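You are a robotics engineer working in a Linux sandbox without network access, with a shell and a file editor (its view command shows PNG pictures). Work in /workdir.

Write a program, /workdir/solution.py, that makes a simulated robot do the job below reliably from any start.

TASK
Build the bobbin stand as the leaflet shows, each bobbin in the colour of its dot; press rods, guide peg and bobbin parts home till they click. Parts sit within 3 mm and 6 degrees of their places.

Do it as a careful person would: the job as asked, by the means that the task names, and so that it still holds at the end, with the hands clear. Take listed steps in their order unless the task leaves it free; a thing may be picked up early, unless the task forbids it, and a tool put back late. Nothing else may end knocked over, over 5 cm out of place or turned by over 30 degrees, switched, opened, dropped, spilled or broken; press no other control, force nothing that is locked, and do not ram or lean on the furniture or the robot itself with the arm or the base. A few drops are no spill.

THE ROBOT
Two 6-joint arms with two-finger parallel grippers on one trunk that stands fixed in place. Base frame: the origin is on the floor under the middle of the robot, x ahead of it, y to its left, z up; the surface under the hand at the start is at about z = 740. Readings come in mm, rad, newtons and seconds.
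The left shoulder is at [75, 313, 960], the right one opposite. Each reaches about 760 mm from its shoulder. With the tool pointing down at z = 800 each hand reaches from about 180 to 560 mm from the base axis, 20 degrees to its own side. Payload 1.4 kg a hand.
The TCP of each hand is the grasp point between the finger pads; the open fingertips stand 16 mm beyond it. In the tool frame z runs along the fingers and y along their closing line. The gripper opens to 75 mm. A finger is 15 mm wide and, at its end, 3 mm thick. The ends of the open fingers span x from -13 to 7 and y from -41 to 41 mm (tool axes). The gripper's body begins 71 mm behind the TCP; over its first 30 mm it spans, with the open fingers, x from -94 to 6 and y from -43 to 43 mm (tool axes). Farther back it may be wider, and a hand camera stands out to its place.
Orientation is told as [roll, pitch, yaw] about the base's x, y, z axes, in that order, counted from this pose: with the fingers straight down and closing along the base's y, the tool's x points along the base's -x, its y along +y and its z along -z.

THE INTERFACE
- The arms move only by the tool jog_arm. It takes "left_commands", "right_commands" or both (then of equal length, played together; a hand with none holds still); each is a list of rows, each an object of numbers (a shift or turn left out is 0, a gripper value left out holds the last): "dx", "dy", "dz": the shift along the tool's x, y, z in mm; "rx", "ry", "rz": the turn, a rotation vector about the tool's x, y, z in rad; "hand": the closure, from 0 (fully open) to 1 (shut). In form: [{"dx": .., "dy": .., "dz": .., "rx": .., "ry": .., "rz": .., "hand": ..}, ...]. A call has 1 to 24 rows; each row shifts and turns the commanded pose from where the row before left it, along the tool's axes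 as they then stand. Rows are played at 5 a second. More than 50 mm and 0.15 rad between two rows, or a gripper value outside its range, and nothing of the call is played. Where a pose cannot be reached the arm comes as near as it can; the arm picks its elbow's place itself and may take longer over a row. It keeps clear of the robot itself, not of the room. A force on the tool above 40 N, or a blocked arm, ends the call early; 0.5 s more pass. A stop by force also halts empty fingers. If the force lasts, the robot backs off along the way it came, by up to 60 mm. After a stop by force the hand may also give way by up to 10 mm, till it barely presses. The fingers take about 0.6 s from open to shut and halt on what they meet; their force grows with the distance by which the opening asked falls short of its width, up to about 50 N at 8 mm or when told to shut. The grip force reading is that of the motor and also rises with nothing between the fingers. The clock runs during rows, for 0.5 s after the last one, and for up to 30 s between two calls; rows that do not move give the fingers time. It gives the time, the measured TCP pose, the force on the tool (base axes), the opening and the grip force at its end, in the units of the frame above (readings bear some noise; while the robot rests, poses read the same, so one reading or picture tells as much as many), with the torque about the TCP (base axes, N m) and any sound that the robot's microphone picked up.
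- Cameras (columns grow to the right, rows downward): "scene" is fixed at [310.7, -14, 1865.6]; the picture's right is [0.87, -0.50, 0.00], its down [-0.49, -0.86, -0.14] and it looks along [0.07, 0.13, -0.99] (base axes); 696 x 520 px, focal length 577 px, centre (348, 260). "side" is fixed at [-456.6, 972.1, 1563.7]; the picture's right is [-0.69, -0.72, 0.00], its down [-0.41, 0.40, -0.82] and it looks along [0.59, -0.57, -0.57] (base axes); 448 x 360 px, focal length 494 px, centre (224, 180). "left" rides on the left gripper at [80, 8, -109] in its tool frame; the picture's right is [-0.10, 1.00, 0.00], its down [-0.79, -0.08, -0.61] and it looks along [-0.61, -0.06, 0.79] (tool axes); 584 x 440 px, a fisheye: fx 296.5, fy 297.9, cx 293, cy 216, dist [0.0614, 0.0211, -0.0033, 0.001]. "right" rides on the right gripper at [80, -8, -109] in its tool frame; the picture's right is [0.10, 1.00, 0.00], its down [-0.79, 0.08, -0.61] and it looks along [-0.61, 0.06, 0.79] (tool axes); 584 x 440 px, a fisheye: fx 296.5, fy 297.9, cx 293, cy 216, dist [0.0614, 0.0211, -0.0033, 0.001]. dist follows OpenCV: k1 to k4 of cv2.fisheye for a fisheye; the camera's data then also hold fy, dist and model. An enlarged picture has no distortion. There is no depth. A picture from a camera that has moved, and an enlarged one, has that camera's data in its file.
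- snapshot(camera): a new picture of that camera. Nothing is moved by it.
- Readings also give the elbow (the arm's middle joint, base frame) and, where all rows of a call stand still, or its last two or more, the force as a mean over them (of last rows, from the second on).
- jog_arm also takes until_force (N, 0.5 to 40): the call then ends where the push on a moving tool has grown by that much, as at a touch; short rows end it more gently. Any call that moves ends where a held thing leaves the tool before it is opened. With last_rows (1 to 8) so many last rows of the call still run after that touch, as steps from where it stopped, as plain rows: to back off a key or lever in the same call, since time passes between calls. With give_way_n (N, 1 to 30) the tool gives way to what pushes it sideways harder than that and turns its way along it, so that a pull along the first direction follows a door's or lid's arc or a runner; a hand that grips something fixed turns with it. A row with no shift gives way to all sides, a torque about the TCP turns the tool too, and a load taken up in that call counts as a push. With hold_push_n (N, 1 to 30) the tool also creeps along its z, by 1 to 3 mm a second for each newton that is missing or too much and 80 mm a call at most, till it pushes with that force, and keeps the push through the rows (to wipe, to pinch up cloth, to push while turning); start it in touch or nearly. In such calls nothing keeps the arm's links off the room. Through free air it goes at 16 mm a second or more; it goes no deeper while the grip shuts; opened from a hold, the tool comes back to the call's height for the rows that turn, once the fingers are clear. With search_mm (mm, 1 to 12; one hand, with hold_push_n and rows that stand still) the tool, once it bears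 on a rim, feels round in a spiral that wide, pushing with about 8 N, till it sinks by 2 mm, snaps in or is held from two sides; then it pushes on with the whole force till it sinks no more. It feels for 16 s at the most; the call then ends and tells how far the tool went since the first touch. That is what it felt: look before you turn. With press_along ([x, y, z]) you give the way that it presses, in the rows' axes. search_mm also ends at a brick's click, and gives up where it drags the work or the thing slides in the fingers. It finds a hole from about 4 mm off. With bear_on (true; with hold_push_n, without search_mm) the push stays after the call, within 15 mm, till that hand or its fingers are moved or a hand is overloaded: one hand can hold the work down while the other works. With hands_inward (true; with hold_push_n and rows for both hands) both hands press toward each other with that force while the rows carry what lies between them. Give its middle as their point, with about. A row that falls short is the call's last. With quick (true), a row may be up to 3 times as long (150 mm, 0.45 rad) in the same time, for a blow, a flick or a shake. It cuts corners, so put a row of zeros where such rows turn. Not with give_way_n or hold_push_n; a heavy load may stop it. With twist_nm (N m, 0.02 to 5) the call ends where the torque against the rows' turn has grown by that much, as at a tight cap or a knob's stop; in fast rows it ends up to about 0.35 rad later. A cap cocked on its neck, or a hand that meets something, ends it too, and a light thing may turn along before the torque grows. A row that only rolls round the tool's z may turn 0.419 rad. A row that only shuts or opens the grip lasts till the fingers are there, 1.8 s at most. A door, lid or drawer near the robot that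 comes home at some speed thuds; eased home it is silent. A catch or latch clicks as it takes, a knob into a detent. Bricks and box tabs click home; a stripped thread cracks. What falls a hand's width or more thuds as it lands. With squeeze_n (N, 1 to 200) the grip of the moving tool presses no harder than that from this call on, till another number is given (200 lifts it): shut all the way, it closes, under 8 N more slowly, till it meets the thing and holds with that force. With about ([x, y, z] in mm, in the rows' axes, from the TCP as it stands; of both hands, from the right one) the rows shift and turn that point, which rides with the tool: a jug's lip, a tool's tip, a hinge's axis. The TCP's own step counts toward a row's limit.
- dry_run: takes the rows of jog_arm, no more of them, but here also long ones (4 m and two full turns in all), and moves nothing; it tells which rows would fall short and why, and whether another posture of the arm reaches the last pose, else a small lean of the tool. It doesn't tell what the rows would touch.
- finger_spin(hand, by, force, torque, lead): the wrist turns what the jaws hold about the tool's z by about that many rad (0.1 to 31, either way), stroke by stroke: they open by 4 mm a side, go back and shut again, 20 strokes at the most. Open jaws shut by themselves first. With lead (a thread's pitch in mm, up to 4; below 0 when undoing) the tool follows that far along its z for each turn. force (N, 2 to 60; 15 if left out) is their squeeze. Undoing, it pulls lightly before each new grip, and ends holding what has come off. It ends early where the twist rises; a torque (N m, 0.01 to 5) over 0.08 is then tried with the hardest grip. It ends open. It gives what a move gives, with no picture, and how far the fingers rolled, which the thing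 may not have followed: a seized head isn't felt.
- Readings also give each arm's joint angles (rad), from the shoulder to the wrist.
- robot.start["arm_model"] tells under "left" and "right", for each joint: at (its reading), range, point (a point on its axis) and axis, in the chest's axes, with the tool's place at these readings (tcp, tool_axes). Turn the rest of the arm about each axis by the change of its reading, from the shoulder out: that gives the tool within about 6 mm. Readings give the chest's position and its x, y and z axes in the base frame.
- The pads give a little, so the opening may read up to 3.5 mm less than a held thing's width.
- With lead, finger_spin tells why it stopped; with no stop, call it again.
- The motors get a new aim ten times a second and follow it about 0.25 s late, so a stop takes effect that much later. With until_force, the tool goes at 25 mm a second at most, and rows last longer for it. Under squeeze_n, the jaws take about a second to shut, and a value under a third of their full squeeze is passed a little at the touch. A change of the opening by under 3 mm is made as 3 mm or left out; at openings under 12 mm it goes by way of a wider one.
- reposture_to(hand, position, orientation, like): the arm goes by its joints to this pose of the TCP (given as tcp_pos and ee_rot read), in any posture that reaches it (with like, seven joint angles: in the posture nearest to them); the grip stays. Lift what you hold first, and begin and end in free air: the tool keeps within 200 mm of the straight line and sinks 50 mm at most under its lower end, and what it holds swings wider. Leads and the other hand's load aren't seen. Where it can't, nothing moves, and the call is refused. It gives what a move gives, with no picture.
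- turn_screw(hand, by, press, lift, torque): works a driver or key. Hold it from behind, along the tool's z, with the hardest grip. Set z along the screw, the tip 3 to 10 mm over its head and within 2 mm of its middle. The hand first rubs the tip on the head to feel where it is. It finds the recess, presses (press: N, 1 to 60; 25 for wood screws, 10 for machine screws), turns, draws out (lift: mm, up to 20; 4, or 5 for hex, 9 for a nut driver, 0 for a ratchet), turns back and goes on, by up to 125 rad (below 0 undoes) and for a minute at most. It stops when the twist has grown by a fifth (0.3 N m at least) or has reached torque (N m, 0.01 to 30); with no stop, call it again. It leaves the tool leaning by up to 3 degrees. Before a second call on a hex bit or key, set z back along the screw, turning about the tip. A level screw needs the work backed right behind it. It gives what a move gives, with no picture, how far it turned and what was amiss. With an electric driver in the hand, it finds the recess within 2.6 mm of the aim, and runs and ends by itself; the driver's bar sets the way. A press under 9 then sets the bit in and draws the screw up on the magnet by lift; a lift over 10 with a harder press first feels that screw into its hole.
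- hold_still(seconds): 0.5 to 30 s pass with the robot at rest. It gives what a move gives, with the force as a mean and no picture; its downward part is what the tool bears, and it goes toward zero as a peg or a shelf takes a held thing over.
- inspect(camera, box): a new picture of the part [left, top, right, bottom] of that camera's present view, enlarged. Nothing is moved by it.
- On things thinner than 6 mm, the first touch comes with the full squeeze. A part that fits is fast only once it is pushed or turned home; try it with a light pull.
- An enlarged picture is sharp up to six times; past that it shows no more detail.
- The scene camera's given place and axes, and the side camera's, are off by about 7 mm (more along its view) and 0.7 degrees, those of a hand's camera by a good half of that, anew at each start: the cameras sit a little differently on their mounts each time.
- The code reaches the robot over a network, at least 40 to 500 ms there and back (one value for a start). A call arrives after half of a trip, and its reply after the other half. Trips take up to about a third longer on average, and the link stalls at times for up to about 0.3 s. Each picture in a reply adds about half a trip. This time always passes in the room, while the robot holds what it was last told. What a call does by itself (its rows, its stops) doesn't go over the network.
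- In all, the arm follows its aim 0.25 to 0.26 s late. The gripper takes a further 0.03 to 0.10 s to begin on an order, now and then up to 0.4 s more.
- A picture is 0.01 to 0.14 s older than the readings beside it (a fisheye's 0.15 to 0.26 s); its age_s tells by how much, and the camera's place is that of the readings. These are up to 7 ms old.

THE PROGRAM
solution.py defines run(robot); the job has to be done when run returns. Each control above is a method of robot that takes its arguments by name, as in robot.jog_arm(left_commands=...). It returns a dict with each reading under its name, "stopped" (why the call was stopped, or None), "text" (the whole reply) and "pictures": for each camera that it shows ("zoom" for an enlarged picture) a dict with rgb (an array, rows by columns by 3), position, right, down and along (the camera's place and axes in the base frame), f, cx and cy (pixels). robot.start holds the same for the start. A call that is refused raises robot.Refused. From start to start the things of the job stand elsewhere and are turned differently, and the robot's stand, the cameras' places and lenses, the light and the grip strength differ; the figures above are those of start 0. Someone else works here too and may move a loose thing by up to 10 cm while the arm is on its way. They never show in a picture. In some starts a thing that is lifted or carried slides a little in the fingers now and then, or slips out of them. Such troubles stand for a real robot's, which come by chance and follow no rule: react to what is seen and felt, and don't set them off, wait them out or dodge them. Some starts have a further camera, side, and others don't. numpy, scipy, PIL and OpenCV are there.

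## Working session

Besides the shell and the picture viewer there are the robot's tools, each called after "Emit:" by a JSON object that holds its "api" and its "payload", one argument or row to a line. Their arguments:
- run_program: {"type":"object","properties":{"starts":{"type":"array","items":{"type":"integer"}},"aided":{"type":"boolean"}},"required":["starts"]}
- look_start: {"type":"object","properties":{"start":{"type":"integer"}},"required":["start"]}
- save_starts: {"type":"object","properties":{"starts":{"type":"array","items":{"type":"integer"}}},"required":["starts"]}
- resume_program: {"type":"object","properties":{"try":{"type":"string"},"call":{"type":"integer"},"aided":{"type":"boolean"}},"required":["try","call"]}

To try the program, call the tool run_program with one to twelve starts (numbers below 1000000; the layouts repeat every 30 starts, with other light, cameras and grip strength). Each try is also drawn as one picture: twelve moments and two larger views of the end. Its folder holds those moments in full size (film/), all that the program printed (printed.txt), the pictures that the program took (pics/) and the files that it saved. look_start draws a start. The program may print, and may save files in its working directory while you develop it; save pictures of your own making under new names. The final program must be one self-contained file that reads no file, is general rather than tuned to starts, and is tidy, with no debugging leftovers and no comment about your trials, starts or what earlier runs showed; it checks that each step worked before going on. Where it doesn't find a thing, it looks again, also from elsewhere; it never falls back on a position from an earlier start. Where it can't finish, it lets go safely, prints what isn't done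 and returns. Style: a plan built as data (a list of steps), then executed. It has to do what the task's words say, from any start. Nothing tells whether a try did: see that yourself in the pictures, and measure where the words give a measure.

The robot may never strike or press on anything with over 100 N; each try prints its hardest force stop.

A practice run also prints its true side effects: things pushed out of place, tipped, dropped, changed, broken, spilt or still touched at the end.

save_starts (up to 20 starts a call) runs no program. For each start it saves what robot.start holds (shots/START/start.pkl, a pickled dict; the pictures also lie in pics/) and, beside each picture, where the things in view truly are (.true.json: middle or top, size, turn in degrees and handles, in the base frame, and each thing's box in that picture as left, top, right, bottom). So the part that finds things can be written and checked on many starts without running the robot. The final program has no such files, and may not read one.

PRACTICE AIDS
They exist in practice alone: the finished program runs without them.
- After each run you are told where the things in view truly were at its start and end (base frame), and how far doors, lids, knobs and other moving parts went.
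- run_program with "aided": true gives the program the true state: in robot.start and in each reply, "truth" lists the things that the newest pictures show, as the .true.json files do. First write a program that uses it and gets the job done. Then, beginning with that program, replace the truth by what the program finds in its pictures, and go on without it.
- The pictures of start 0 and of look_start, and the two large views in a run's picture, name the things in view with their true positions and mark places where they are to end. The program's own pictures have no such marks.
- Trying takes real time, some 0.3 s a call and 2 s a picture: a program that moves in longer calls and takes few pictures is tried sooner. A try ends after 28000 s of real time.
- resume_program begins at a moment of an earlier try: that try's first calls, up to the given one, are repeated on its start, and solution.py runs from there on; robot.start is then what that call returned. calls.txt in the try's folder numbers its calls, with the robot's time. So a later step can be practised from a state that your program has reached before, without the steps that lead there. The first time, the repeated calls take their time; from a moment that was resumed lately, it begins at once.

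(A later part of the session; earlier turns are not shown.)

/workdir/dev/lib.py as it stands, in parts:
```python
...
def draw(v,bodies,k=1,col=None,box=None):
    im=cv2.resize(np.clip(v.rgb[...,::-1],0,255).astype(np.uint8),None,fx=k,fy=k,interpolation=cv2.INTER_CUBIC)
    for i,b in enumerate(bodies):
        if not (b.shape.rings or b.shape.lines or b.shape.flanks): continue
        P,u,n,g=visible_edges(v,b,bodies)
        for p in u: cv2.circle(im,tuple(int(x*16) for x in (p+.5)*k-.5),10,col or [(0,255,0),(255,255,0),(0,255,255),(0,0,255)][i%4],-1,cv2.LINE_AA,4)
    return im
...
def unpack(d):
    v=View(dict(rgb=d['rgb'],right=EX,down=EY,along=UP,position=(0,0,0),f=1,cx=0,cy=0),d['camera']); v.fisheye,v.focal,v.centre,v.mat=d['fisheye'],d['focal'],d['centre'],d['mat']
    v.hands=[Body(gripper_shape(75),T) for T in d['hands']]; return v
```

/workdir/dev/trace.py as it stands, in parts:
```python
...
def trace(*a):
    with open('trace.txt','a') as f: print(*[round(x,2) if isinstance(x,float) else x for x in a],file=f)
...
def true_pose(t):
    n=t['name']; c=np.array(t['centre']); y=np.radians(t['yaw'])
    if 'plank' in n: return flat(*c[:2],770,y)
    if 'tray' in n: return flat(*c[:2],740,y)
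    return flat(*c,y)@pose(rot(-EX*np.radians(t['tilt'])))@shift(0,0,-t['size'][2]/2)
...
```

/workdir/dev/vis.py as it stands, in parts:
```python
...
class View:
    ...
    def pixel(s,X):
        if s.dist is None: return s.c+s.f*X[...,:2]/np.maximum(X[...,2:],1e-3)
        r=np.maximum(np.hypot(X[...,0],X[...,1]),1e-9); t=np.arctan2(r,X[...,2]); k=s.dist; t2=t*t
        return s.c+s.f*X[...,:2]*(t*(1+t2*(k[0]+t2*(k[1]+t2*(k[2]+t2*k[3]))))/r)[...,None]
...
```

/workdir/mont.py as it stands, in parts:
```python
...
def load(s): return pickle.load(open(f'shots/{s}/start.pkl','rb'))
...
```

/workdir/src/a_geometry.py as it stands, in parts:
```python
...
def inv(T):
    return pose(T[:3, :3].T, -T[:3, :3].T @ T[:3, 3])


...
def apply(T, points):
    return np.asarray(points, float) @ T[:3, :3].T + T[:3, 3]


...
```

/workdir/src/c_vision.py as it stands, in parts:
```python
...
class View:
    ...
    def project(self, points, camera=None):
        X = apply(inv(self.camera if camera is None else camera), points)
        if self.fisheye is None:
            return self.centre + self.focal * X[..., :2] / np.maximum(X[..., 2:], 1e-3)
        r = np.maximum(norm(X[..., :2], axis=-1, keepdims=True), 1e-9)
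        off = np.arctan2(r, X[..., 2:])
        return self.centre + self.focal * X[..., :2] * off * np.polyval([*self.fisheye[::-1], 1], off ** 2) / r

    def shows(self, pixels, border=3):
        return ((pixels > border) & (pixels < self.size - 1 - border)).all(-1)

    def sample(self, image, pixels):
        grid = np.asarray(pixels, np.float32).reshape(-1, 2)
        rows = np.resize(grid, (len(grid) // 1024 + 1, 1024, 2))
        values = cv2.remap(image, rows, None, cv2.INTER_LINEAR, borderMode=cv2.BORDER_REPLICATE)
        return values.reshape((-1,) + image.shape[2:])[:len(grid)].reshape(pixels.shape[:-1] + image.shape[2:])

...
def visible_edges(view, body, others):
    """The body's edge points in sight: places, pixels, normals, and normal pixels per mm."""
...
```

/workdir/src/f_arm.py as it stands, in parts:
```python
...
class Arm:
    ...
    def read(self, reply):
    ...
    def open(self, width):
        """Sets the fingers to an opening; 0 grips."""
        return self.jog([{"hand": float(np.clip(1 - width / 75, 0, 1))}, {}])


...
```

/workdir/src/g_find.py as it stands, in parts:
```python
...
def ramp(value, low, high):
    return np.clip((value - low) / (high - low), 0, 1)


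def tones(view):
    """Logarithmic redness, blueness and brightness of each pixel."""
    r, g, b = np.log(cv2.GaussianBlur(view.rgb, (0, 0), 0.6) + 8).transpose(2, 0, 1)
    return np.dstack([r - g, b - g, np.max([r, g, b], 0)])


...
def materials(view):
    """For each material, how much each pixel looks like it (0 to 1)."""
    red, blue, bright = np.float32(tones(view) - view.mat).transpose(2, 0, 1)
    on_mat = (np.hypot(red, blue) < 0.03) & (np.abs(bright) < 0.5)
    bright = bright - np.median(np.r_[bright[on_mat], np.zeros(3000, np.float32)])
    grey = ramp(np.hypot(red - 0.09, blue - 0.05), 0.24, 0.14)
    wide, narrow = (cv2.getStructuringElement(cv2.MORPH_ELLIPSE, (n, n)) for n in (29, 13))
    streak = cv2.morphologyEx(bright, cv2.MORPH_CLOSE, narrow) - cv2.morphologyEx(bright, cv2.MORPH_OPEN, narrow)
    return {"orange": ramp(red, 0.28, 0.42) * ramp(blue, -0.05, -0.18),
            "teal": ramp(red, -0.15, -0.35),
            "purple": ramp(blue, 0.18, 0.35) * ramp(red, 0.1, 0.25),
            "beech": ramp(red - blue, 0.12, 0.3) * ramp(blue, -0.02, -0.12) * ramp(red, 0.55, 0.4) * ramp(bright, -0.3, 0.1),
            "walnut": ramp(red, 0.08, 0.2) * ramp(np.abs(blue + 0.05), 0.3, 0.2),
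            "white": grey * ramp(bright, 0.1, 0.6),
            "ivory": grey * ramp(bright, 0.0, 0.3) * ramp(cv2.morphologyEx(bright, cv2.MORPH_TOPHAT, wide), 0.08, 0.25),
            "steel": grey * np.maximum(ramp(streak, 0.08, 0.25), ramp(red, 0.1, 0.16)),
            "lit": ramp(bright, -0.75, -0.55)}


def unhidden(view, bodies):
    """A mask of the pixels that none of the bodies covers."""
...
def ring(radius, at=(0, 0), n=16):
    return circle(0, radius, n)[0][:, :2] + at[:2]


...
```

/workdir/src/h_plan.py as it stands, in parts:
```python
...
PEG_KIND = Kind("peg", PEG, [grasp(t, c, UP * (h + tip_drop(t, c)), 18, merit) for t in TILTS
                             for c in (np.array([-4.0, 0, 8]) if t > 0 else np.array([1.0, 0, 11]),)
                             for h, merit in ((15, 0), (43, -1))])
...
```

```bash
cd /workdir && cat build.py dev/lib.py dev/trace.py dev/xt.py dev/x4.py dev/x5.py dev/x6.py dev/t30.py dev/truth.py tr.sh
```

```text
#!/usr/bin/env python3
"""build.py [final | dev files...]: concatenates src/ into solution.py"""
import glob, sys
text=''.join(open(f).read() for f in sorted(glob.glob('/workdir/src/[a-z]*_*.py')))
if sys.argv[1:]==['final']:
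    text=''.join(l for l in text.splitlines(True) if not l.rstrip().endswith('#dev'))
else:
    text+='\n'+open('/workdir/dev/trace.py').read()+''.join('\n'+open(f).read() for f in sys.argv[1:])
compile(text,'solution.py','exec'); open('/workdir/solution.py','w').write(text); print(len(text.splitlines()),'lines')
import glob, pickle, time, sys, json
for f in sorted(glob.glob('/workdir/src/[a-y]*_*.py')): exec(compile(open(f).read(),f,'exec'))
np.set_printoptions(precision=2, suppress=True, linewidth=170)
sys.path.insert(0,'/workdir/dev')
from sheet import sheet
def readT(r,n): return pose(Rotation.from_euler('xyz',r[n+'_ee_rot']).as_matrix()@FINGERS_DOWN,r[n+'_tcp_pos'])
def nominal(s):
    R=np.c_[[-0.0975*s,0.995,0],[-0.7866,-0.0771*s,-0.6127],[-0.6097,-0.0597*s,0.7904]]; return pose(orthogonal(R),[80,7.8*s,-109.3])
def draw(v,bodies,k=1,col=None,box=None):
    im=cv2.resize(np.clip(v.rgb[...,::-1],0,255).astype(np.uint8),None,fx=k,fy=k,interpolation=cv2.INTER_CUBIC)
    for i,b in enumerate(bodies):
        if not (b.shape.rings or b.shape.lines or b.shape.flanks): continue
        P,u,n,g=visible_edges(v,b,bodies)
        for p in u: cv2.circle(im,tuple(int(x*16) for x in (p+.5)*k-.5),10,col or [(0,255,0),(255,255,0),(0,255,255),(0,0,255)][i%4],-1,cv2.LINE_AA,4)
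    return im
def deg(v): return np.r_[v[:3],np.degrees(v[3:])]
def model(st,n):
    s,mt,e=pickle.load(open('/workdir/dev/models.pkl','rb'))[st,n]; m=ArmModel(s,mt); m.errors=e; return m
def toolOf(m,r,n): return m.tool(joints(m.side,readT(r,n)))
def fit_params(make,p,sig,groups,reaches=(6,4,3,2,2,2)):
    """groups: list of (pose, spread, [(view,arg,occluders)]) ; make(p,arg)->Shape. returns p, poses"""
    p=np.array(p,float); p0=p.copy(); sig=np.ones(len(p))*sig; Ts=[g[0].copy() for g in groups]; n=len(p)+6*len(groups); tot=np.zeros(n)
    W=np.zeros((n,n)); W[:len(p),:len(p)]=np.diag(1/sig**2)
    for i,g in enumerate(groups): W[len(p)+6*i:len(p)+6*i+6,len(p)+6*i:len(p)+6*i+6]=np.linalg.inv(g[1])
    for reach in reaches:
        JJ=[];SS=[]
        for i,g in enumerate(groups):
            T=Ts[i]
            for v,arg,occ in g[2]:
                eye=apply(inv(T),v.camera[:3,3]); step=np.clip(5*norm(eye)/v.focal[0],.5,6); S=make(p,arg); P,D=S.edges(eye,step)
                dP=[]
                for e in np.eye(len(p)):
                    for h in (1e-4,-1e-4):
                        P2=make(p+h*e,arg).edges(eye,step)[0]
                        if len(P2)==len(P): break
                    dP.append((P2-P)/h@T[:3,:3].T if len(P2)==len(P) else 0*P)
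                ok=~S.hides(eye,P,-.15); P=apply(T,P); D=D@T[:3,:3].T; u=v.project(P); ok&=v.shows(u)&(norm(np.cross(D,unit(P-v.camera[:3,3])),axis=1)>.15)
                for o in occ: ok&=~o.hides(v.camera[:3,3],P,.3)
                if not ok.any(): continue
                P,D,u=P[ok],D[ok],u[ok]; sl=np.stack([v.project(P+.01*e)-u for e in np.eye(3)],-1)/.01
                nn=unit(np.einsum('nij,nj->ni',sl,D))[:,::-1]*[1,-1]; G=np.einsum('ni,nij->nj',nn,sl)
                J=np.zeros((len(P),n)); J[:,:len(p)]=np.array([(d[ok]*G).sum(1) for d in dP]).T; J[:,len(p)+6*i:len(p)+6*i+6]=np.c_[G,np.cross(P-T[:3,3],G)]
                JJ.append(J); SS.append(v.contrast(u,nn,reach))
        J=np.vstack(JJ); pl,wt=edge_peaks(np.vstack(SS)); x=np.zeros(n); I=np.arange(len(J))
        for wd in np.geomspace(reach/1.5,max(reach/8,.4),8):
            like=wt/(1+((pl-(J@x)[:,None])/wd)**2)**2; k=like.argmax(1); w=.3*like[I,k]/wd**2; H=J.T@(J*w[:,None])+W; x=np.linalg.solve(H,J.T@(w*pl[I,k])-W@tot)
        tot+=x; p+=x[:len(p)]
        for i in range(len(Ts)): c=Ts[i][:3,3].copy(); Ts[i]=shift(*c)@twist(x[len(p)+6*i:][:6])@shift(*-c)@Ts[i]
    print('match',((np.abs(pl[I,k]-J@x)<1)&(wt[I,k]>.3)).mean().round(2),'p',p,'\n   sd',np.sqrt(np.diag(np.linalg.inv(H)))[:len(p)])
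    return p,Ts
def unpack(d):
    v=View(dict(rgb=d['rgb'],right=EX,down=EY,along=UP,position=(0,0,0),f=1,cx=0,cy=0),d['camera']); v.fisheye,v.focal,v.centre,v.mat=d['fisheye'],d['focal'],d['centre'],d['mat']
    v.hands=[Body(gripper_shape(75),T) for T in d['hands']]; return v
import pickle, time
np.set_printoptions(precision=2, suppress=True, linewidth=170)
def deg(v): return np.r_[v[:3],np.degrees(v[3:])]
def trace(*a):
    with open('trace.txt','a') as f: print(*[round(x,2) if isinstance(x,float) else x for x in a],file=f)
def draw(v,bodies,k=1,col=None,box=None):
    im=cv2.resize(np.clip(v.rgb[...,::-1],0,255).astype(np.uint8),None,fx=k,fy=k,interpolation=cv2.INTER_CUBIC)
    for i,b in enumerate(bodies):
        if b.spread is None or not (b.shape.rings or b.shape.lines or b.shape.flanks): continue
        P,u,n,g=visible_edges(v,b,bodies)
        for p in u: cv2.circle(im,tuple(int(x*16) for x in (p+.5)*k-.5),12,col or [(0,255,0),(255,255,0),(0,255,255),(0,0,255)][i%4],-1,cv2.LINE_AA,4)
    return im
SHOT=[0]
def show(tag,views,bodies):
    SHOT[0]+=1; trace('   pic',SHOT[0]); ims=[draw(v,bodies) for v in views]; H=max(i.shape[0] for i in ims)
    cv2.imwrite(f'v{SHOT[0]:03d}_{tag.replace(" ","_")}.jpg',np.hstack([np.pad(i,((0,H-i.shape[0]),(0,0),(0,0))) for i in ims]),[1,88])
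def true_pose(t):
    n=t['name']; c=np.array(t['centre']); y=np.radians(t['yaw'])
    if 'plank' in n: return flat(*c[:2],770,y)
    if 'tray' in n: return flat(*c[:2],740,y)
    return flat(*c,y)@pose(rot(-EX*np.radians(t['tilt'])))@shift(0,0,-t['size'][2]/2)
def true_kind(n):
    return None if 'tray' in n or 'plank' in n else next(k for k in (ROD_KIND,CORE_KIND,PEG_KIND,WHORL_KIND,END_KIND,RAIL_KIND) if n.endswith(k.name))
LOG=[]
def dump(b,name):
    D=dict(arms=[(a.model.mount,a.model.errors,a.model.looks,a.way,a.lens.mat,a.load and a.load.pose,a.held and b.parts.index(a.held)) for a in b.arms],plank=b.plank.pose,fix={k:f.pose for k,f in b.fixtures.items()},walls=b.walls,floor=b.floor,
           parts=[(p.kind.name,p.colour,p.pose,p.seated) for p in b.parts],calls=CALLS[0])
    pickle.dump(D,open(name+'.pkl','wb')); print('DUMP',name,'call',CALLS[0])
CALLS=[0]
class Counted:
    def __init__(s,r,start=None): s.r=r; s.Refused=r.Refused; s.start=dict(r.start); s.truth={}
    def __getattr__(s,k):
        def f(**a):
            CALLS[0]+=1; x=getattr(s.r,k)(**a)
            for t in (x.get('truth') or []): s.truth[t['name']+(str(round(t['centre'][0]/9))+str(round(t['centre'][1]/9)) if 'rod' in t['name'] else '')]=t
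            return x
        return f
KINDS_={k.name:k for k in (ROD_KIND,CORE_KIND,PEG_KIND,WHORL_KIND,END_KIND,RAIL_KIND)}
def restore(robot,f,st):
    D=pickle.load(open(f,'rb')); R=Counted(robot); S0=pickle.load(open(f'/workdir/shots/{st}/start.pkl','rb')); now=R.start; R.start=S0
    rig=Rig(R); b=Bench(rig); CALLS[0]=D.get('calls',0); b.plank=Body(PLANK,D['plank']); b.walls,b.floor=D['walls'],D['floor']
    for k,T in D['fix'].items(): b.fixtures[k]=Body({'stand':STAND,'leaflet':LEAFLET,'left':DISC_TRAY,'right':CORE_TRAY}[k],T)
    for k,c,T,s in D.get('parts',[]): p=Part(KINDS_[k],c,T); p.seated=s; b.parts.append(p)
    rig.note(now)
    for a,x in zip(b.arms,D['arms']):
        a.model.mount,e_,a.model.looks,a.way,a.lens.mat=x[:5]; a.model.adopt(e_); a.update(); a.forget_aim()
        if len(x)>5 and x[5] is not None: a.held=b.parts[x[6]]; a.load=Load(a.held.shape,x[5])
    return b
def from_truth(b,st):
    import sys,os; sys.path.insert(0,'/workdir/dev'); from truth import things
    d=os.getcwd(); os.chdir('/workdir'); T=things(st); os.chdir(d)
    if st==0: T.append(dict(name='bobbin core tray',centre=[328,-178,755],yaw=-93))
    X=b.plank.pose@inv(true_pose([t for t in T if 'plank' in t['name']][0])); b.X=X
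    for t in T:
        k=true_kind(t['name'])
        if k: b.parts.append(Part(k,t['name'].split()[0],X@true_pose(t)))
        elif 'tray' in t['name']: n='right' if 'core' in t['name'] else 'left'; b.fixtures[n]=Body(CORE_TRAY if n=='right' else DISC_TRAY,X@true_pose(t))
    b.floor=TRAY; b.walls=[b.fixtures['right'].pose[1,3]-245,b.fixtures['left'].pose[1,3]+290]
def said(r,n=''): print('   >',r['stopped'],'|',[ (k,v) for k,v in r.items() if not k.startswith(('left_','right_','chest','left j','right j')) and k not in('text','stopped','pictures','truth')],r.get(n+'_ft_force'),r.get(n+'_mean force'),r.get(n+'_grip_width'))
def truth_of(b,name,cam='scene'):
    r=b.rig.robot.snapshot(camera=cam); T=r['truth']; T=T['things'] if isinstance(T,dict) else T
    P=[t for t in T if 'plank' in t['name']]
    for t in T:
        if name in t['name'] and P and norm(np.subtract(t['centre'],P[0]['centre'])[:2])<150: print('   truth',t['name'],apply(inv(true_pose(P[0])),t['centre']).round(1),'tilt',t['tilt'],'plank',P[0]['centre'],P[0]['yaw'])
def do(b,H,i):
    step=PLAN[i]; trace('=== step',i,step.kind.name,step.colour,b.rig.reply['time']); seat=b.plank.pose@shift(*step.seat); t=time.process_time()
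    part=max((p for p in b.parts if p.kind is step.kind and not p.seated and step.colour in(None,p.colour)),key=lambda p:p.pose[1,3])
    m=Planner(b.arms,b.clutter(part),step.kind).first_move(part.pose,seat,step.gates[0]-step.seat[2]+HOVER,[])
    if not m: print(i,'no plan'); return
    tl=lambda T: round(np.degrees(np.arctan2(-T[2,0],-T[2,2])))
    trace('plan',m.arm.name,m.score,tl(m.pick.tool),tl(m.place.tool),m.grasp.pose[:3,3],time.process_time()-t)
    c=b.rig.clicks; H.take(part,m); H.put(step,m); print(i,step.kind.name,m.arm.name,tl(m.pick.tool),tl(m.place.tool),'clicks',b.rig.clicks-c,'t',b.rig.reply['time'],end=' '); dump(b,f's{i}'); pickle.dump(LOG,open('log.pkl','wb'))
def run(robot):
    b=restore(robot,'/workdir/runs/024_start0/s8.pkl',0); H=Hands(b); rel0=H.release
    rl=[p for p in b.parts if p.kind is RAIL_KIND][0]; rl.pose=b.plank.pose@inv(flat(374,146,770,np.radians(-52)))@flat(357,-197,746,np.radians(-76))
    PLAN[8]=PLAN[8]._replace(force=3)
    def tr(tag):
        r=b.rig.robot.snapshot(camera='scene'); T=r['truth']
        print(tag,[(t['name'][-4:],t['centre'],t['yaw'],t['tilt']) for t in T if 'teal' in t['name']],b.rig.clicks)
    def rel(arm,opening):
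        tr('seated'); T0=arm.tool
        arm.straight(shift(0,0,5)@T0,3,rest=2); r=b.rig.robot.snapshot(camera=arm.other.name); print('lifted',[(t['name'][-4:],t['centre']) for t in r['truth'] if 'teal' in t['name']],arm.force)
        arm.straight(shift(0,0,-2)@T0,2,rest=2); rel0(arm,opening); tr('released')
    H.release=rel
    try: do(b,H,11)
    except Trouble:
        e=[p for p in b.parts if p.kind is END_KIND and p.colour=='teal'][0]; e.pose=shift(-45,-46,0)@e.pose; e.views=[]; do(b,H,11)
SPOTS={"left":[(270,330),(270,520),(440,500),(590,500),(590,300),(440,260)],"right":[(260,-170),(260,-400),(420,-400),(580,-380),(580,-170),(420,-160)]}
def pack(v): return dict(rgb=v.rgb.astype(np.uint8),camera=v.camera,fisheye=v.fisheye,focal=v.focal,centre=v.centre,mat=v.mat,hands=[h.pose for h in getattr(v,'hands',[])])
def run(robot):
    R=Counted(robot); rig=Rig(R); b=Bench(rig); V={}
    b.find_plank(); b.find_leaflet()
    for a in b.arms: b.fit_mount(a)
    for a in b.arms:
        b.park(a.other); b.calibrate(a,8); V[a.name]=[pack(v) for v in b.overlook(a,SPOTS[a.name])]
    b.park(a); V['scene']=[pack(b.scene_view())]
    pickle.dump((V,R.truth),open('survey.pkl','wb')); print(rig.reply['time'],[len(v) for v in V.values()],end=' '); dump(b,'cal')
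exec(open('dev/lib.py').read()); exec(open('dev/trace.py').read())
from truth import things
for s in map(int,sys.argv[1:]):
    d=glob.glob(f'runs/*_start{s}/survey.pkl')[-1]; V,T=pickle.load(open(d,'rb')); D=pickle.load(open(d.replace('survey','cal'),'rb')); T=list(T.values())
    X=D['plank']@inv(true_pose([t for t in T if 'plank' in t['name']][0])); t0=time.time(); out=[]
    for side,kinds in (('left',[(k,c) for k in (WHORL_KIND,END_KIND) for c in COLOURS]),('right',[(CORE_KIND,c) for c in COLOURS]+[(PEG_KIND,None),(RAIL_KIND,None)])):
        vs=[unpack(d) for d in V[side]]; cov=[Body(LEAFLET,D['fix']['leaflet']),Body(STAND,np.eye(4))]; sv=Survey(vs,cov)
        sh,tp,reg=(DISC_TRAY,RIM_TEMPLATE,[[280,260],[560,560]]) if side=='left' else (CORE_TRAY,RACK_TEMPLATE,[[260,-480],[560,-110]])
        sc,x,y,a=sv.search(tp,degrees(-120,-59,1.5),np.array(reg),1)[0]; tray=Body(sh,flat(x,y,TABLE,a),spread((4,4,.5),(.1,.1,1.5))); m=fit(vs,tray,cov)
        tr=[t for t in T if ('end tray' if side=='left' else 'core tray') in t['name']]
        out.append(f"tray {sc:.2f} {m:.2f} {norm(tray.pose[:2,3]-apply(X,tr[0]['centre'])[:2]):.0f}" if tr else f'tray {sc:.2f} {m:.2f}'); tray.spread=None
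        if side=='right':
            for h in RACK_HOLES:
                r=Body(ROD,tray.pose@shift(*h),spread((2,2,.5),1.5)); m=fit(vs,r,cov+[tray]); out.append(f"{m:.2f}/{min(norm(apply(r.pose,UP*74)-apply(X,t['centre'])) for t in T if 'rod' in t['name']):.0f}")
            sv=Survey(vs,cov+[Body(Shape().box((-92, 106, 6), (92, 134, 30)),tray.pose)])
        reg=around(tray.pose[:3,3],290); line=[]
        for k,c in kinds:
            H=[]
            for lie in LIES[k]:
                for sc,x,y,a in sv.search(lie.template,lie.yaws,reg,3,c):
                    if sc<.2: continue
                    for fl in ((0,np.pi) if k is PEG_KIND else (0,)):
                        p=Part(k,c,flat(x,y,TRAY,a+fl)@lie.pose); p.spread=spread((4,4,3),(4,4,6)); m=fit(vs,p,cov+[tray]); H.append((sc+m,sc,m,p))
            H.sort(key=lambda h:-h[0]); tr=[t for t in T if true_kind(t['name']) is k and (c is None or c in t['name'])][0]; P=X@true_pose(tr); p=H[0][3]
            ax=0 if k is RAIL_KIND else 2; an=np.degrees(angle(p.pose[:3,ax],P[:3,ax])); an=min(an,180-an) if k in (CORE_KIND,RAIL_KIND) else an
            far=[h for h in H if norm(h[3].middle-p.middle)>25 or k is PEG_KIND and h[3].pose[:3,2]@p.pose[:3,2]<0]
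            out.append(f"{k.name[0]} {H[0][1]:.2f}+{H[0][2]:.2f}"+(f"/{far[0][1]:.2f}+{far[0][2]:.2f}" if far else '')+f" {norm(p.middle-apply(X,tr['centre'])):.0f},{an:.0f}°")
    print(s,round(time.time()-t0),' | '.join(out))
import json, pickle, numpy as np
def things(s):
    import glob
    T={}
    for f in glob.glob(f'shots/{s}/pics/000_*.true.json'):
        for t in json.load(open(f))['things']: T[(t['name'],tuple(t['centre']))]=t
    return list(T.values())
if __name__=='__main__':
  for s in range(20):
    T=things(s); P=[t for t in T if 'plank' in t['name']][0]; a=np.radians(P['yaw']); R=np.array([[np.cos(a),-np.sin(a)],[np.sin(a),np.cos(a)]])
    H=np.array([[-88,16],[0,16],[88,16],[44,-40]])@R.T+P['centre'][:2]
    d=lambda p,s: np.linalg.norm(np.atleast_2d(p)[:,:2]-[60,300*s],axis=1).astype(int).tolist()
    g=lambda n: np.array([t['centre'] for t in T if n in t['name']])
    print(s,'holes R',d(H,-1),'L',d(H,1),'| R: rod',d(g('rod'),-1),'peg',d(g('peg'),-1),'core',d([t['centre'] for t in T if t['name'].endswith('core')],-1),'rail',d(g('rail'),-1),'| L: whorl',d(g('whorl'),1),'end',d([t['centre'] for t in T if t['name'].endswith('end')],1))
#!/bin/bash
# tr.sh run [from-pattern] : compact trace
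sed -n "/${2:-.}/,\$p" /workdir/runs/$1*/trace.txt | grep -v -e '^settle' -e '^lift' | sed 's/ tool.*//; s/  */ /g; s/\[ /[/g' | awk '/^ pic/{printf " #%s",$2;next}{printf "\n%s",$0}' | cut -c1-150; echo
```

View /workdir/start0/pics/000_scene.png

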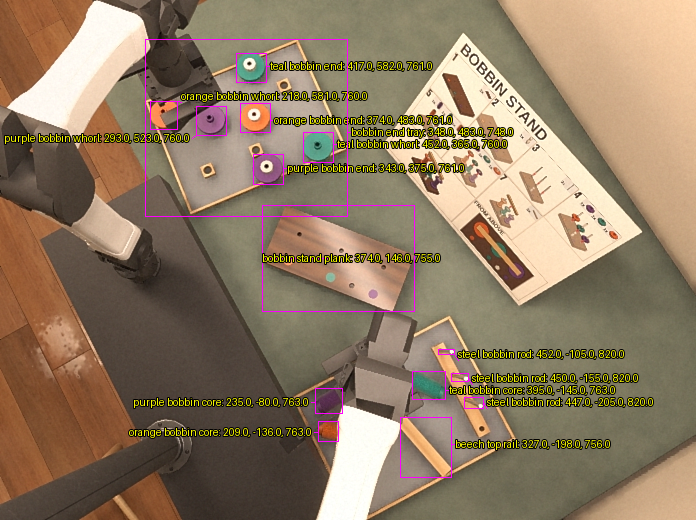

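```bash
cd /workdir && sed -i 's/return None if .tray. in n or .plank. in n else next(k for k in (ROD_KIND,CORE_KIND,PEG_KIND,WHORL_KIND,END_KIND,RAIL_KIND) if n.endswith(k.name))/return next((k for k in (ROD_KIND,CORE_KIND,PEG_KIND,WHORL_KIND,END_KIND,RAIL_KIND) if n.endswith(k.name)),None)/' dev/trace.py && tail -2 dev/trace.py && (python3 dev/t30.py 6 8 & python3 dev/t30.py 10 12; wait); ls *.png *.jpg 2>/dev/null | head -50
```

```text
    return next((k for k in (ROD_KIND,CORE_KIND,PEG_KIND,WHORL_KIND,END_KIND,RAIL_KIND) if n.endswith(k.name)),None)
LOG=[]
10 13 tray 0.43 0.92 1 | w 0.51+0.22/0.56+0.11 116,2° | w 0.99+0.90/0.81+0.74 4,0° | w 0.99+0.91/0.82+0.75 2,1° | e 0.24+0.81/0.24+0.26 3,1° | e 0.71+0.88/0.59+0.74 3,1° | e 0.73+0.90/0.59+0.77 3,0° | tray 0.95 0.82 6 | 0.92/6 | 0.98/6 | 0.94/6 | 0.20/65 | c 0.97+0.89/0.69+0.28 5,1° | c 0.95+0.91/0.41+0.30 6,0° | c 0.98+0.86/0.41+0.32 3,1° | p 0.97+0.93/0.97+0.65 11,6° | r 0.70+0.98/0.61+0.76 7,1°
12 13 tray 0.93 0.90 2 | w 0.98+0.82/0.68+0.68 2,4° | w 0.98+0.87/0.66+0.74 3,0° | w 0.97+0.92/0.62+0.69 5,1° | e 1.00+0.84/0.39+0.83 1,1° | e 0.93+0.88/0.59+0.76 2,1° | e 0.98+0.83/0.58+0.78 0,1° | tray 1.03 0.86 4 | 0.90/3 | 0.94/3 | 0.92/3 | 0.16/63 | c 0.97+0.81/0.66+0.31 3,1° | c 0.97+0.83/0.36+0.32 2,1° | c 0.97+0.74/0.52+0.26 3,1° | p 0.91+0.76/0.91+0.45 2,6° | r 0.88+0.93/0.63+0.85 2,0°
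6 13 tray 1.08 0.96 2 | w 0.92+0.81/0.71+0.65 3,0° | w 0.99+0.89/0.72+0.69 1,1° | w 0.99+0.88/0.66+0.78 3,1° | e 0.97+0.79/0.55+0.65 3,7° | e 0.94+0.91/0.59+0.76 4,4° | e 0.97+0.93/0.59+0.72 2,0° | tray 1.02 0.84 4 | 0.88/7 | 0.84/7 | 0.88/6 | 0.15/65 | c 0.97+0.75/0.66+0.16 6,0° | c 0.98+0.74/0.43+0.24 6,0° | c 0.95+0.75/0.51+0.28 6,1° | p 0.90+0.73/0.90+0.42 4,178° | r 0.94+0.92/0.66+0.81 7,0°
8 13 tray 0.80 0.95 4 | w 0.82+0.81/0.47+0.66 3,1° | w 0.98+0.86/0.76+0.47 4,1° | w 0.99+0.91/0.69+0.74 4,1° | e 0.71+0.78/0.31+0.88 4,5° | e 0.82+0.84/0.59+0.71 5,17° | e 0.91+0.88/0.59+0.76 4,4° | tray 1.01 0.90 1 | 0.93/2 | 0.94/1 | 0.84/1 | 0.15/59 | c 0.97+0.77/0.55+0.24 3,1° | c 0.96+0.75/0.49+0.25 2,1° | c 0.94+0.88/0.62+0.44 2,1° | p 0.92+0.83/0.92+0.50 2,2° | r 0.98+0.97/0.69+0.85 2,1°
```

```bash
cd /workdir && cat dev/sheet.py | head -20; cat > dev/t31.py <<'EOF'
exec(open('dev/lib.py').read()); exec(open('dev/trace.py').read())
ims=[]
for s,side,i in ((10,'left',0),(10,'left',2),(8,'left',2),(6,'right',1)):
    V,T=pickle.load(open(f'runs/026_start{s}/survey.pkl','rb')); v=unpack(V[side][i]); print(s,v.mat)
    m=materials(v); a=np.dstack([m['orange'],m['beech'],m['purple']+m['teal']])*255
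    ims.append(np.hstack([v.rgb[...,::-1],a[...,::-1]]).clip(0,255).astype(np.uint8))
cv2.imwrite('/tmp/a.jpg',cv2.resize(np.vstack(ims),None,fx=.8,fy=.8,interpolation=cv2.INTER_AREA))
EOF
python3 dev/t31.py
```

```text
import sys, cv2, numpy as np, glob
def sheet(ims,out,cols=3,w=None,labels=None):
    w=w or 1500//cols
    T=[]
    for i,im in enumerate(ims):
        h=int(im.shape[0]*w/im.shape[1]); t=cv2.resize(im,(w,h),interpolation=cv2.INTER_AREA if w<im.shape[1] else cv2.INTER_CUBIC)
        if labels: cv2.putText(t,str(labels[i]),(4,16),0,0.5,(0,255,255),1,cv2.LINE_AA)
        T.append(t)
    rows=[]
    for i in range(0,len(T),cols):
        r=T[i:i+cols]; H=max(t.shape[0] for t in r)
        r=[np.pad(t,((0,H-t.shape[0]),(0,0),(0,0))) for t in r]+[np.zeros((H,w,3),np.uint8)]*(cols-len(r))
        rows.append(np.hstack(r))
    cv2.imwrite(out,np.vstack(rows))
if __name__=='__main__':
    fs=sys.argv[3:]
    sheet([cv2.imread(f) for f in fs],sys.argv[1],int(sys.argv[2]),labels=[f.split('/')[-1][:-4] for f in fs])
10 [ 0.02 -0.19  5.26]
10 [ 0.02 -0.19  5.26]
8 [-0.04 -0.14  5.22]
6 [-0.05 -0.15  5.03]
```

View /tmp/a.jpg

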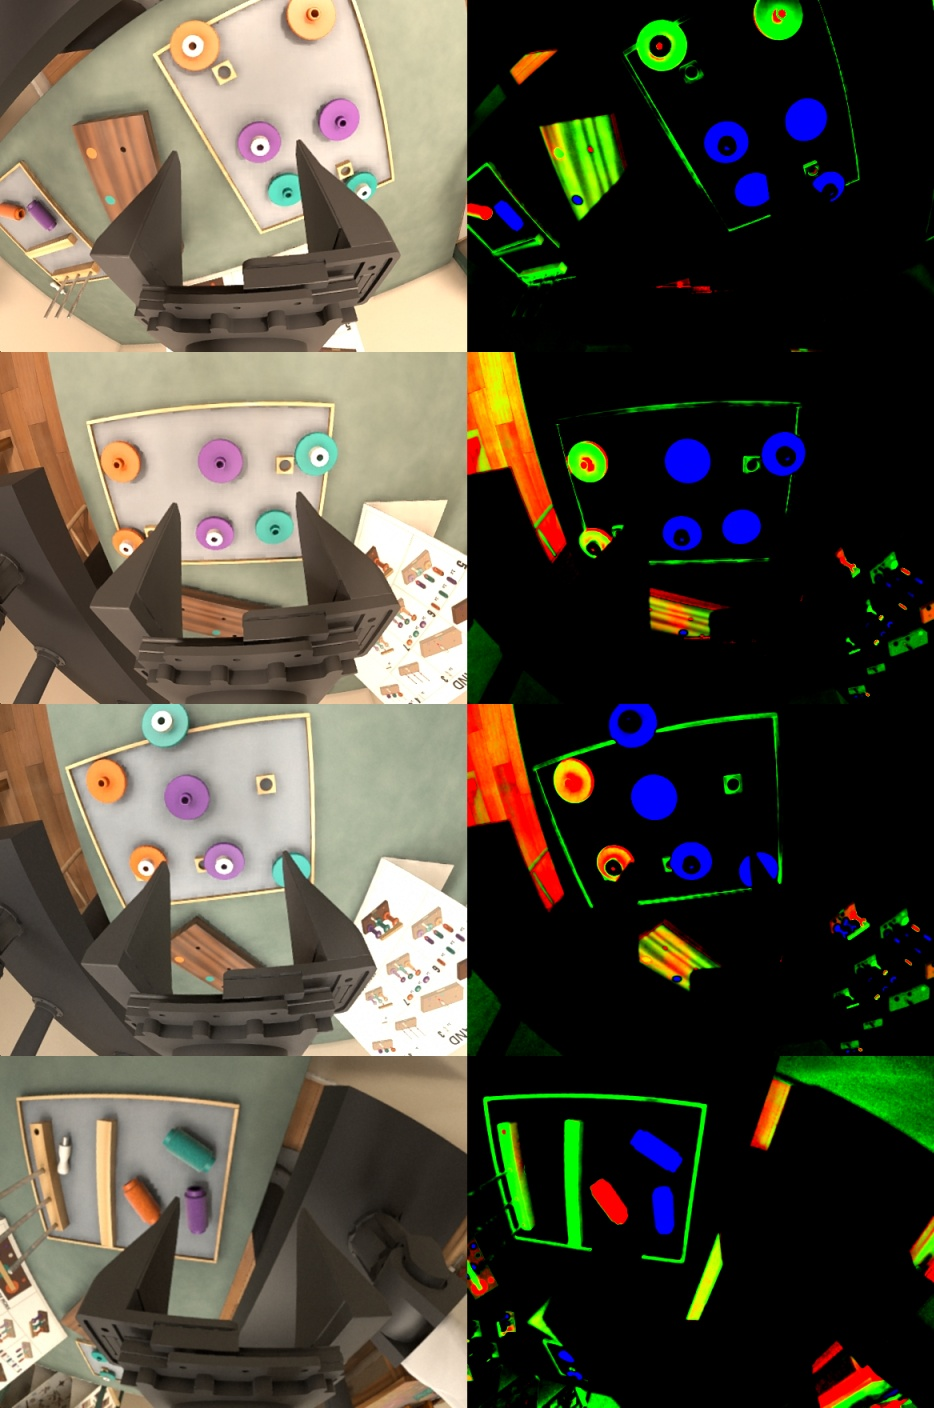

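```bash
cd /workdir && python3 - <<'EOF'
import re
s=open('src/g_find.py').read()
s=s.replace('''    """Logarithmic redness, blueness and brightness of each pixel."""
    r, g, b = np.log(cv2.GaussianBlur(view.rgb, (0, 0), 0.6) + 8).transpose(2, 0, 1)
''','''    """Logarithmic redness, blueness and brightness of each pixel, with an allowance for overexposure."""
    rgb = cv2.GaussianBlur(view.rgb, (0, 0), 0.6)
    r, g, b = (np.log(rgb + 8) + ramp(rgb, 235, 252) * np.float32([0.2, 0.12, 0.05])).transpose(2, 0, 1)
''')
open('src/g_find.py','w').write(s)
s=open('dev/t30.py').read()
s=s.replace("            far=[","            if k is PEG_KIND:\n                v=max(vs,key=lambda v:len(visible_edges(v,p,cov)[0])); u=v.project(p.middle).astype(int); im=np.pad(draw(v,[p],4),((160,160),(160,160),(0,0))); cv2.imwrite(f'/tmp/peg{s}.png',im[4*u[1]:4*u[1]+320,4*u[0]:4*u[0]+320])\n            far=[")
open('dev/t30.py','w').write(s)
EOF
(python3 dev/t30.py 1 2 3 6 & python3 dev/t30.py 8 10 12; wait); python3 dev/sheet.py /tmp/a.jpg 7 /tmp/peg{1,2,3,6,8,10,12}.png
```

```text
8 13 tray 1.04 0.95 4 | w 0.98+0.81/0.66+0.66 4,1° | w 0.98+0.86/0.68+0.47 4,1° | w 0.99+0.91/0.61+0.73 4,1° | e 1.07+0.78/0.48+0.88 4,5° | e 0.98+0.84/0.59+0.71 5,17° | e 1.08+0.88/0.59+0.76 4,4° | tray 1.01 0.90 1 | 0.93/2 | 0.94/1 | 0.84/1 | 0.15/59 | c 0.97+0.77/0.55+0.24 3,1° | c 0.96+0.75/0.49+0.25 2,1° | c 0.94+0.88/0.62+0.44 2,1° | p 0.92+0.83/0.92+0.50 2,2° | r 0.98+0.97/0.69+0.85 2,1°
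10 12 tray 0.73 0.92 1 | w 0.56+0.69/0.51+0.22 143,2° | w 0.99+0.90/0.67+0.73 4,0° | w 0.99+0.91/0.64+0.75 2,1° | e 0.95+0.81/0.42+0.88 3,1° | e 0.99+0.88/0.59+0.74 3,1° | e 1.00+0.90/0.59+0.77 3,0° | tray 0.96 0.82 6 | 0.92/6 | 0.98/6 | 0.94/6 | 0.20/65 | c 0.97+0.89/0.69+0.28 5,1° | c 0.95+0.91/0.41+0.30 6,0° | c 0.98+0.86/0.41+0.32 3,1° | p 0.95+0.71/0.95+0.49 15,1° | r 0.86+0.98/0.66+0.86 7,1°
12 13 tray 0.91 0.90 2 | w 0.98+0.82/0.70+0.68 2,4° | w 0.98+0.87/0.59+0.74 3,0° | w 0.97+0.92/0.59+0.69 5,1° | e 1.08+0.84/0.49+0.83 1,1° | e 1.07+0.88/0.59+0.76 2,1° | e 1.08+0.83/0.58+0.78 0,1° | tray 0.99 0.86 4 | 0.90/3 | 0.94/3 | 0.92/3 | 0.16/63 | c 0.97+0.81/0.66+0.31 3,1° | c 0.97+0.83/0.36+0.32 2,1° | c 0.97+0.74/0.52+0.26 3,1° | p 0.92+0.76/0.92+0.45 2,6° | r 0.94+0.93/0.69+0.85 2,0°
1 13 tray 1.13 0.90 3 | w 0.98+0.75/0.63+0.68 3,0° | w 0.99+0.84/0.56+0.67 3,0° | w 0.99+0.80/0.62+0.71 4,0° | e 1.06+0.86/0.59+0.64 6,1° | e 1.04+0.87/0.49+0.85 4,5° | e 1.06+0.85/0.59+0.68 1,3° | tray 1.01 0.83 5 | 0.81/6 | 0.72/6 | 0.86/7 | 0.11/64 | c 0.95+0.55/0.51+0.24 4,0° | c 0.99+0.64/0.47+0.27 4,0° | c 0.99+0.60/0.53+0.15 3,2° | p 0.92+0.72/0.92+0.48 3,178° | r 0.97+0.94/0.68+0.81 4,1°
2 13 tray 1.13 0.94 4 | w 0.98+0.82/0.58+0.63 4,1° | w 0.99+0.80/0.62+0.72 3,1° | w 0.99+0.77/0.60+0.68 5,1° | e 1.06+0.81/0.59+0.66 4,3° | e 1.08+0.87/0.49+0.81 4,0° | e 1.08+0.81/0.59+0.67 2,2° | tray 0.94 0.77 8 | 0.73/7 | 0.84/6 | 0.78/6 | 0.18/64 | c 0.98+0.77/0.47+0.25 6,0° | c 0.95+0.71/0.37+0.27 7,1° | c 0.96+0.67/0.53+0.35 6,1° | p 0.82+0.50/0.82+0.38 6,26° | r 0.92+0.84/0.77+0.94 6,1°
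3 13 tray 1.01 0.95 4 | w 0.99+0.79/0.65+0.72 3,1° | w 0.99+0.85/0.54+0.68 3,1° | w 0.99+0.85/0.58+0.73 4,0° | e 1.05+0.87/0.49+0.92 4,4° | e 1.03+0.89/0.49+0.92 4,4° | e 1.08+0.92/0.49+0.88 4,0° | tray 1.03 0.85 3 | 0.89/2 | 0.80/2 | 0.77/2 | 0.19/62 | c 0.82+0.73/0.64+0.40 6,1° | c 0.97+0.69/0.48+0.25 4,0° | c 0.95+0.79/0.46+0.20 3,1° | p 0.93+0.75/0.93+0.60 5,90° | r 0.92+0.92/0.69+0.72 2,0°
6 11 tray 1.09 0.96 2 | w 0.99+0.79/0.71+0.65 3,1° | w 0.99+0.89/0.66+0.69 1,1° | w 0.99+0.88/0.60+0.78 3,1° | e 1.07+0.79/0.59+0.63 3,7° | e 1.07+0.91/0.59+0.76 4,4° | e 1.08+0.93/0.59+0.72 2,0° | tray 1.02 0.84 4 | 0.88/7 | 0.84/7 | 0.88/6 | 0.15/65 | c 0.97+0.75/0.66+0.16 6,0° | c 0.98+0.74/0.43+0.24 6,0° | c 0.95+0.75/0.51+0.28 6,1° | p 0.80+0.74/0.80+0.50 5,179° | r 0.92+0.92/0.71+0.76 7,0°
```

View /tmp/a.jpg

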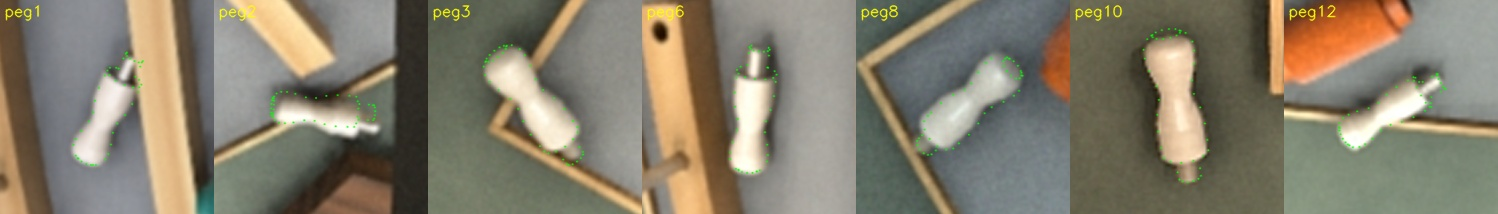

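```bash
cd /workdir && cat > dev/t32.py <<'EOF'
exec(open('dev/lib.py').read()); exec(open('dev/trace.py').read())
for s in (10,8,1,2):
    V,T=pickle.load(open(f'runs/026_start{s}/survey.pkl','rb')); D=pickle.load(open(f'runs/026_start{s}/cal.pkl','rb')); T=list(T.values())
    X=D['plank']@inv(true_pose([t for t in T if 'plank' in t['name']][0]))
    for nm in ('orange bobbin whorl','orange bobbin end'):
        t=[t for t in T if t['name']==nm][0]
        for d in V['left'][:4]:
            v=unpack(d); P=apply(X,np.array(t['centre'])+np.c_[ring(22),np.full(16,3)]); u=v.project(P); ok=v.shows(u)&(v.sample(unhidden(v,v.hands),u)>.9)
            if ok.sum()>8: print(s,nm,np.median(v.sample(v.rgb,u[ok]),0),np.median(v.sample(tones(v),u[ok]),0)-v.mat,v.mat)
EOF
python3 dev/t32.py
```

```text
10 orange bobbin whorl [254.84 222.73 148.73] [ 0.31 -0.2   0.51] [ 0.02 -0.19  5.26]
10 orange bobbin whorl [254.77 221.53 144.02] [ 0.32 -0.22  0.51] [ 0.02 -0.19  5.26]
10 orange bobbin whorl [255.   181.9   99.37] [ 0.51 -0.38  0.51] [ 0.02 -0.19  5.26]
10 orange bobbin end [255.   192.16 110.45] [ 0.45 -0.34  0.51] [ 0.02 -0.19  5.26]
10 orange bobbin end [254.74 194.28 106.61] [ 0.43 -0.38  0.51] [ 0.02 -0.19  5.26]
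10 orange bobbin end [254.8  166.94  78.82] [ 0.58 -0.51  0.51] [ 0.02 -0.19  5.26]
8 orange bobbin whorl [254.89 167.46  96.02] [ 0.65 -0.38  0.55] [-0.04 -0.14  5.22]
8 orange bobbin whorl [254.66 177.84  98.22] [ 0.59 -0.41  0.55] [-0.04 -0.14  5.22]
8 orange bobbin whorl [254.73 171.07  81.64] [ 0.63 -0.54  0.55] [-0.04 -0.14  5.22]
8 orange bobbin end [254.9  167.84  92.81] [ 0.65 -0.4   0.55] [-0.04 -0.14  5.22]
8 orange bobbin end [254.61 192.89 120.71] [ 0.5  -0.29  0.55] [-0.04 -0.14  5.22]
8 orange bobbin end [254.66 165.35  76.49] [ 0.65 -0.57  0.55] [-0.04 -0.14  5.22]
8 orange bobbin end [254.87 175.33  89.51] [ 0.6  -0.49  0.55] [-0.04 -0.14  5.22]
1 orange bobbin whorl [221.99 126.88  66.25] [ 0.64 -0.54  0.54] [-0.11 -0.06  4.9 ]
1 orange bobbin whorl [230.98 125.76  51.12] [ 0.69 -0.75  0.58] [-0.11 -0.06  4.9 ]
1 orange bobbin end [206.91 115.45  50.9 ] [ 0.66 -0.68  0.47] [-0.11 -0.06  4.9 ]
1 orange bobbin end [218.71 123.75  57.41] [ 0.66 -0.59  0.52] [-0.11 -0.06  4.9 ]
1 orange bobbin end [230.97 134.4   76.96] [ 0.62 -0.46  0.58] [-0.11 -0.06  4.9 ]
1 orange bobbin end [219.16 115.6   52.67] [ 0.71 -0.64  0.53] [-0.11 -0.06  4.9 ]
2 orange bobbin whorl [253.42 146.99  82.83] [ 0.78 -0.38  0.87] [-0.06 -0.15  4.9 ]
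2 orange bobbin whorl [239.13 139.24  73.6 ] [ 0.64 -0.44  0.66] [-0.06 -0.15  4.9 ]
2 orange bobbin end [220.39 123.38  68.32] [ 0.62 -0.41  0.54] [-0.06 -0.15  4.9 ]
2 orange bobbin end [249.94 143.25  74.67] [ 0.77 -0.46  0.82] [-0.06 -0.15  4.9 ]
2 orange bobbin end [231.53 119.02  42.83] [ 0.69 -0.76  0.59] [-0.06 -0.15  4.9 ]
```

```bash
cd /workdir && python3 - <<'EOF'
s=open('src/g_find.py').read()
s=s.replace('''    """Logarithmic redness, blueness and brightness of each pixel, with an allowance for overexposure."""
    rgb = cv2.GaussianBlur(view.rgb, (0, 0), 0.6)
    r, g, b = (np.log(rgb + 8) + ramp(rgb, 235, 252) * np.float32([0.2, 0.12, 0.05])).transpose(2, 0, 1)
''','''    """Logarithmic redness, blueness and brightness of each pixel."""
    r, g, b = np.log(cv2.GaussianBlur(view.rgb, (0, 0), 0.6) + 8).transpose(2, 0, 1)
''')
s=s.replace('''    grey = ramp(''','''    burnt_red, burnt_green = ramp(view.rgb[..., :2], 238, 252).transpose(2, 0, 1)
    hot, yellow = red + 0.3 * burnt_red - 0.1 * burnt_green, 0.1 * burnt_green - blue
    grey = ramp(''')
s=s.replace('''"orange": ramp(red, 0.28, 0.42) * ramp(blue, -0.05, -0.18),''','''"orange": ramp(hot, 0.28, 0.42) * ramp(blue, -0.05, -0.18),''')
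s=s.replace('''"beech": ramp(red - blue, 0.12, 0.3) * ramp(blue, -0.02, -0.12) * ramp(red, 0.55, 0.4) * ramp(bright, -0.3, 0.1),''','''"beech": ramp(hot + yellow, 0.12, 0.3) * ramp(yellow, 0.02, 0.12) * ramp(red, 0.55, 0.4) * ramp(bright, -0.3, 0.1),''')
open('src/g_find.py','w').write(s)
EOF
(python3 dev/t30.py 2 6 & python3 dev/t30.py 8 10; wait)
```

```text
8 14 tray 1.09 0.95 4 | w 0.97+0.81/0.70+0.66 4,1° | w 0.98+0.86/0.76+0.47 4,1° | w 0.99+0.91/0.69+0.74 4,1° | e 0.89+0.78/0.57+0.65 4,5° | e 0.82+0.84/0.59+0.71 5,17° | e 0.91+0.88/0.59+0.76 4,4° | tray 1.02 0.90 1 | 0.93/2 | 0.94/1 | 0.84/1 | 0.15/59 | c 0.97+0.77/0.55+0.24 3,1° | c 0.96+0.75/0.49+0.25 2,1° | c 0.94+0.88/0.62+0.44 2,1° | p 0.92+0.83/0.92+0.50 2,2° | r 0.98+0.97/0.69+0.85 2,1°
10 14 tray 0.88 0.92 1 | w 0.83+0.85/0.74+0.69 3,2° | w 0.99+0.90/0.81+0.74 4,0° | w 0.99+0.91/0.82+0.75 2,1° | e 0.71+0.81/0.50+0.68 3,1° | e 0.71+0.88/0.59+0.74 3,1° | e 0.73+0.90/0.59+0.77 3,0° | tray 1.00 0.82 6 | 0.92/6 | 0.98/6 | 0.94/6 | 0.20/65 | c 0.97+0.89/0.69+0.28 5,1° | c 0.95+0.91/0.41+0.30 6,0° | c 0.98+0.86/0.41+0.32 3,1° | p 0.97+0.93/0.97+0.65 11,6° | r 0.87+0.98/0.67+0.87 7,1°
2 14 tray 1.14 0.94 4 | w 0.98+0.82/0.56+0.63 4,1° | w 0.99+0.80/0.63+0.72 3,1° | w 0.99+0.77/0.60+0.68 5,1° | e 1.06+0.81/0.59+0.66 4,3° | e 1.07+0.87/0.49+0.81 4,0° | e 1.08+0.81/0.59+0.67 2,2° | tray 0.94 0.77 8 | 0.73/7 | 0.84/6 | 0.78/6 | 0.18/64 | c 0.98+0.77/0.47+0.25 6,0° | c 0.95+0.71/0.37+0.27 7,1° | c 0.96+0.67/0.53+0.35 6,1° | p 0.82+0.50/0.82+0.38 6,26° | r 0.95+0.84/0.77+0.94 6,1°
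6 14 tray 1.15 0.96 2 | w 0.98+0.79/0.72+0.65 3,1° | w 0.99+0.89/0.72+0.69 1,1° | w 0.99+0.88/0.66+0.78 3,1° | e 0.95+0.79/0.59+0.64 3,7° | e 0.94+0.91/0.59+0.76 4,4° | e 0.97+0.93/0.59+0.72 2,0° | tray 1.03 0.84 4 | 0.88/7 | 0.84/7 | 0.88/6 | 0.15/65 | c 0.97+0.75/0.66+0.16 6,0° | c 0.98+0.74/0.43+0.24 6,0° | c 0.95+0.75/0.51+0.28 6,1° | p 0.90+0.73/0.90+0.42 4,178° | r 0.95+0.92/0.67+0.81 7,0°
```

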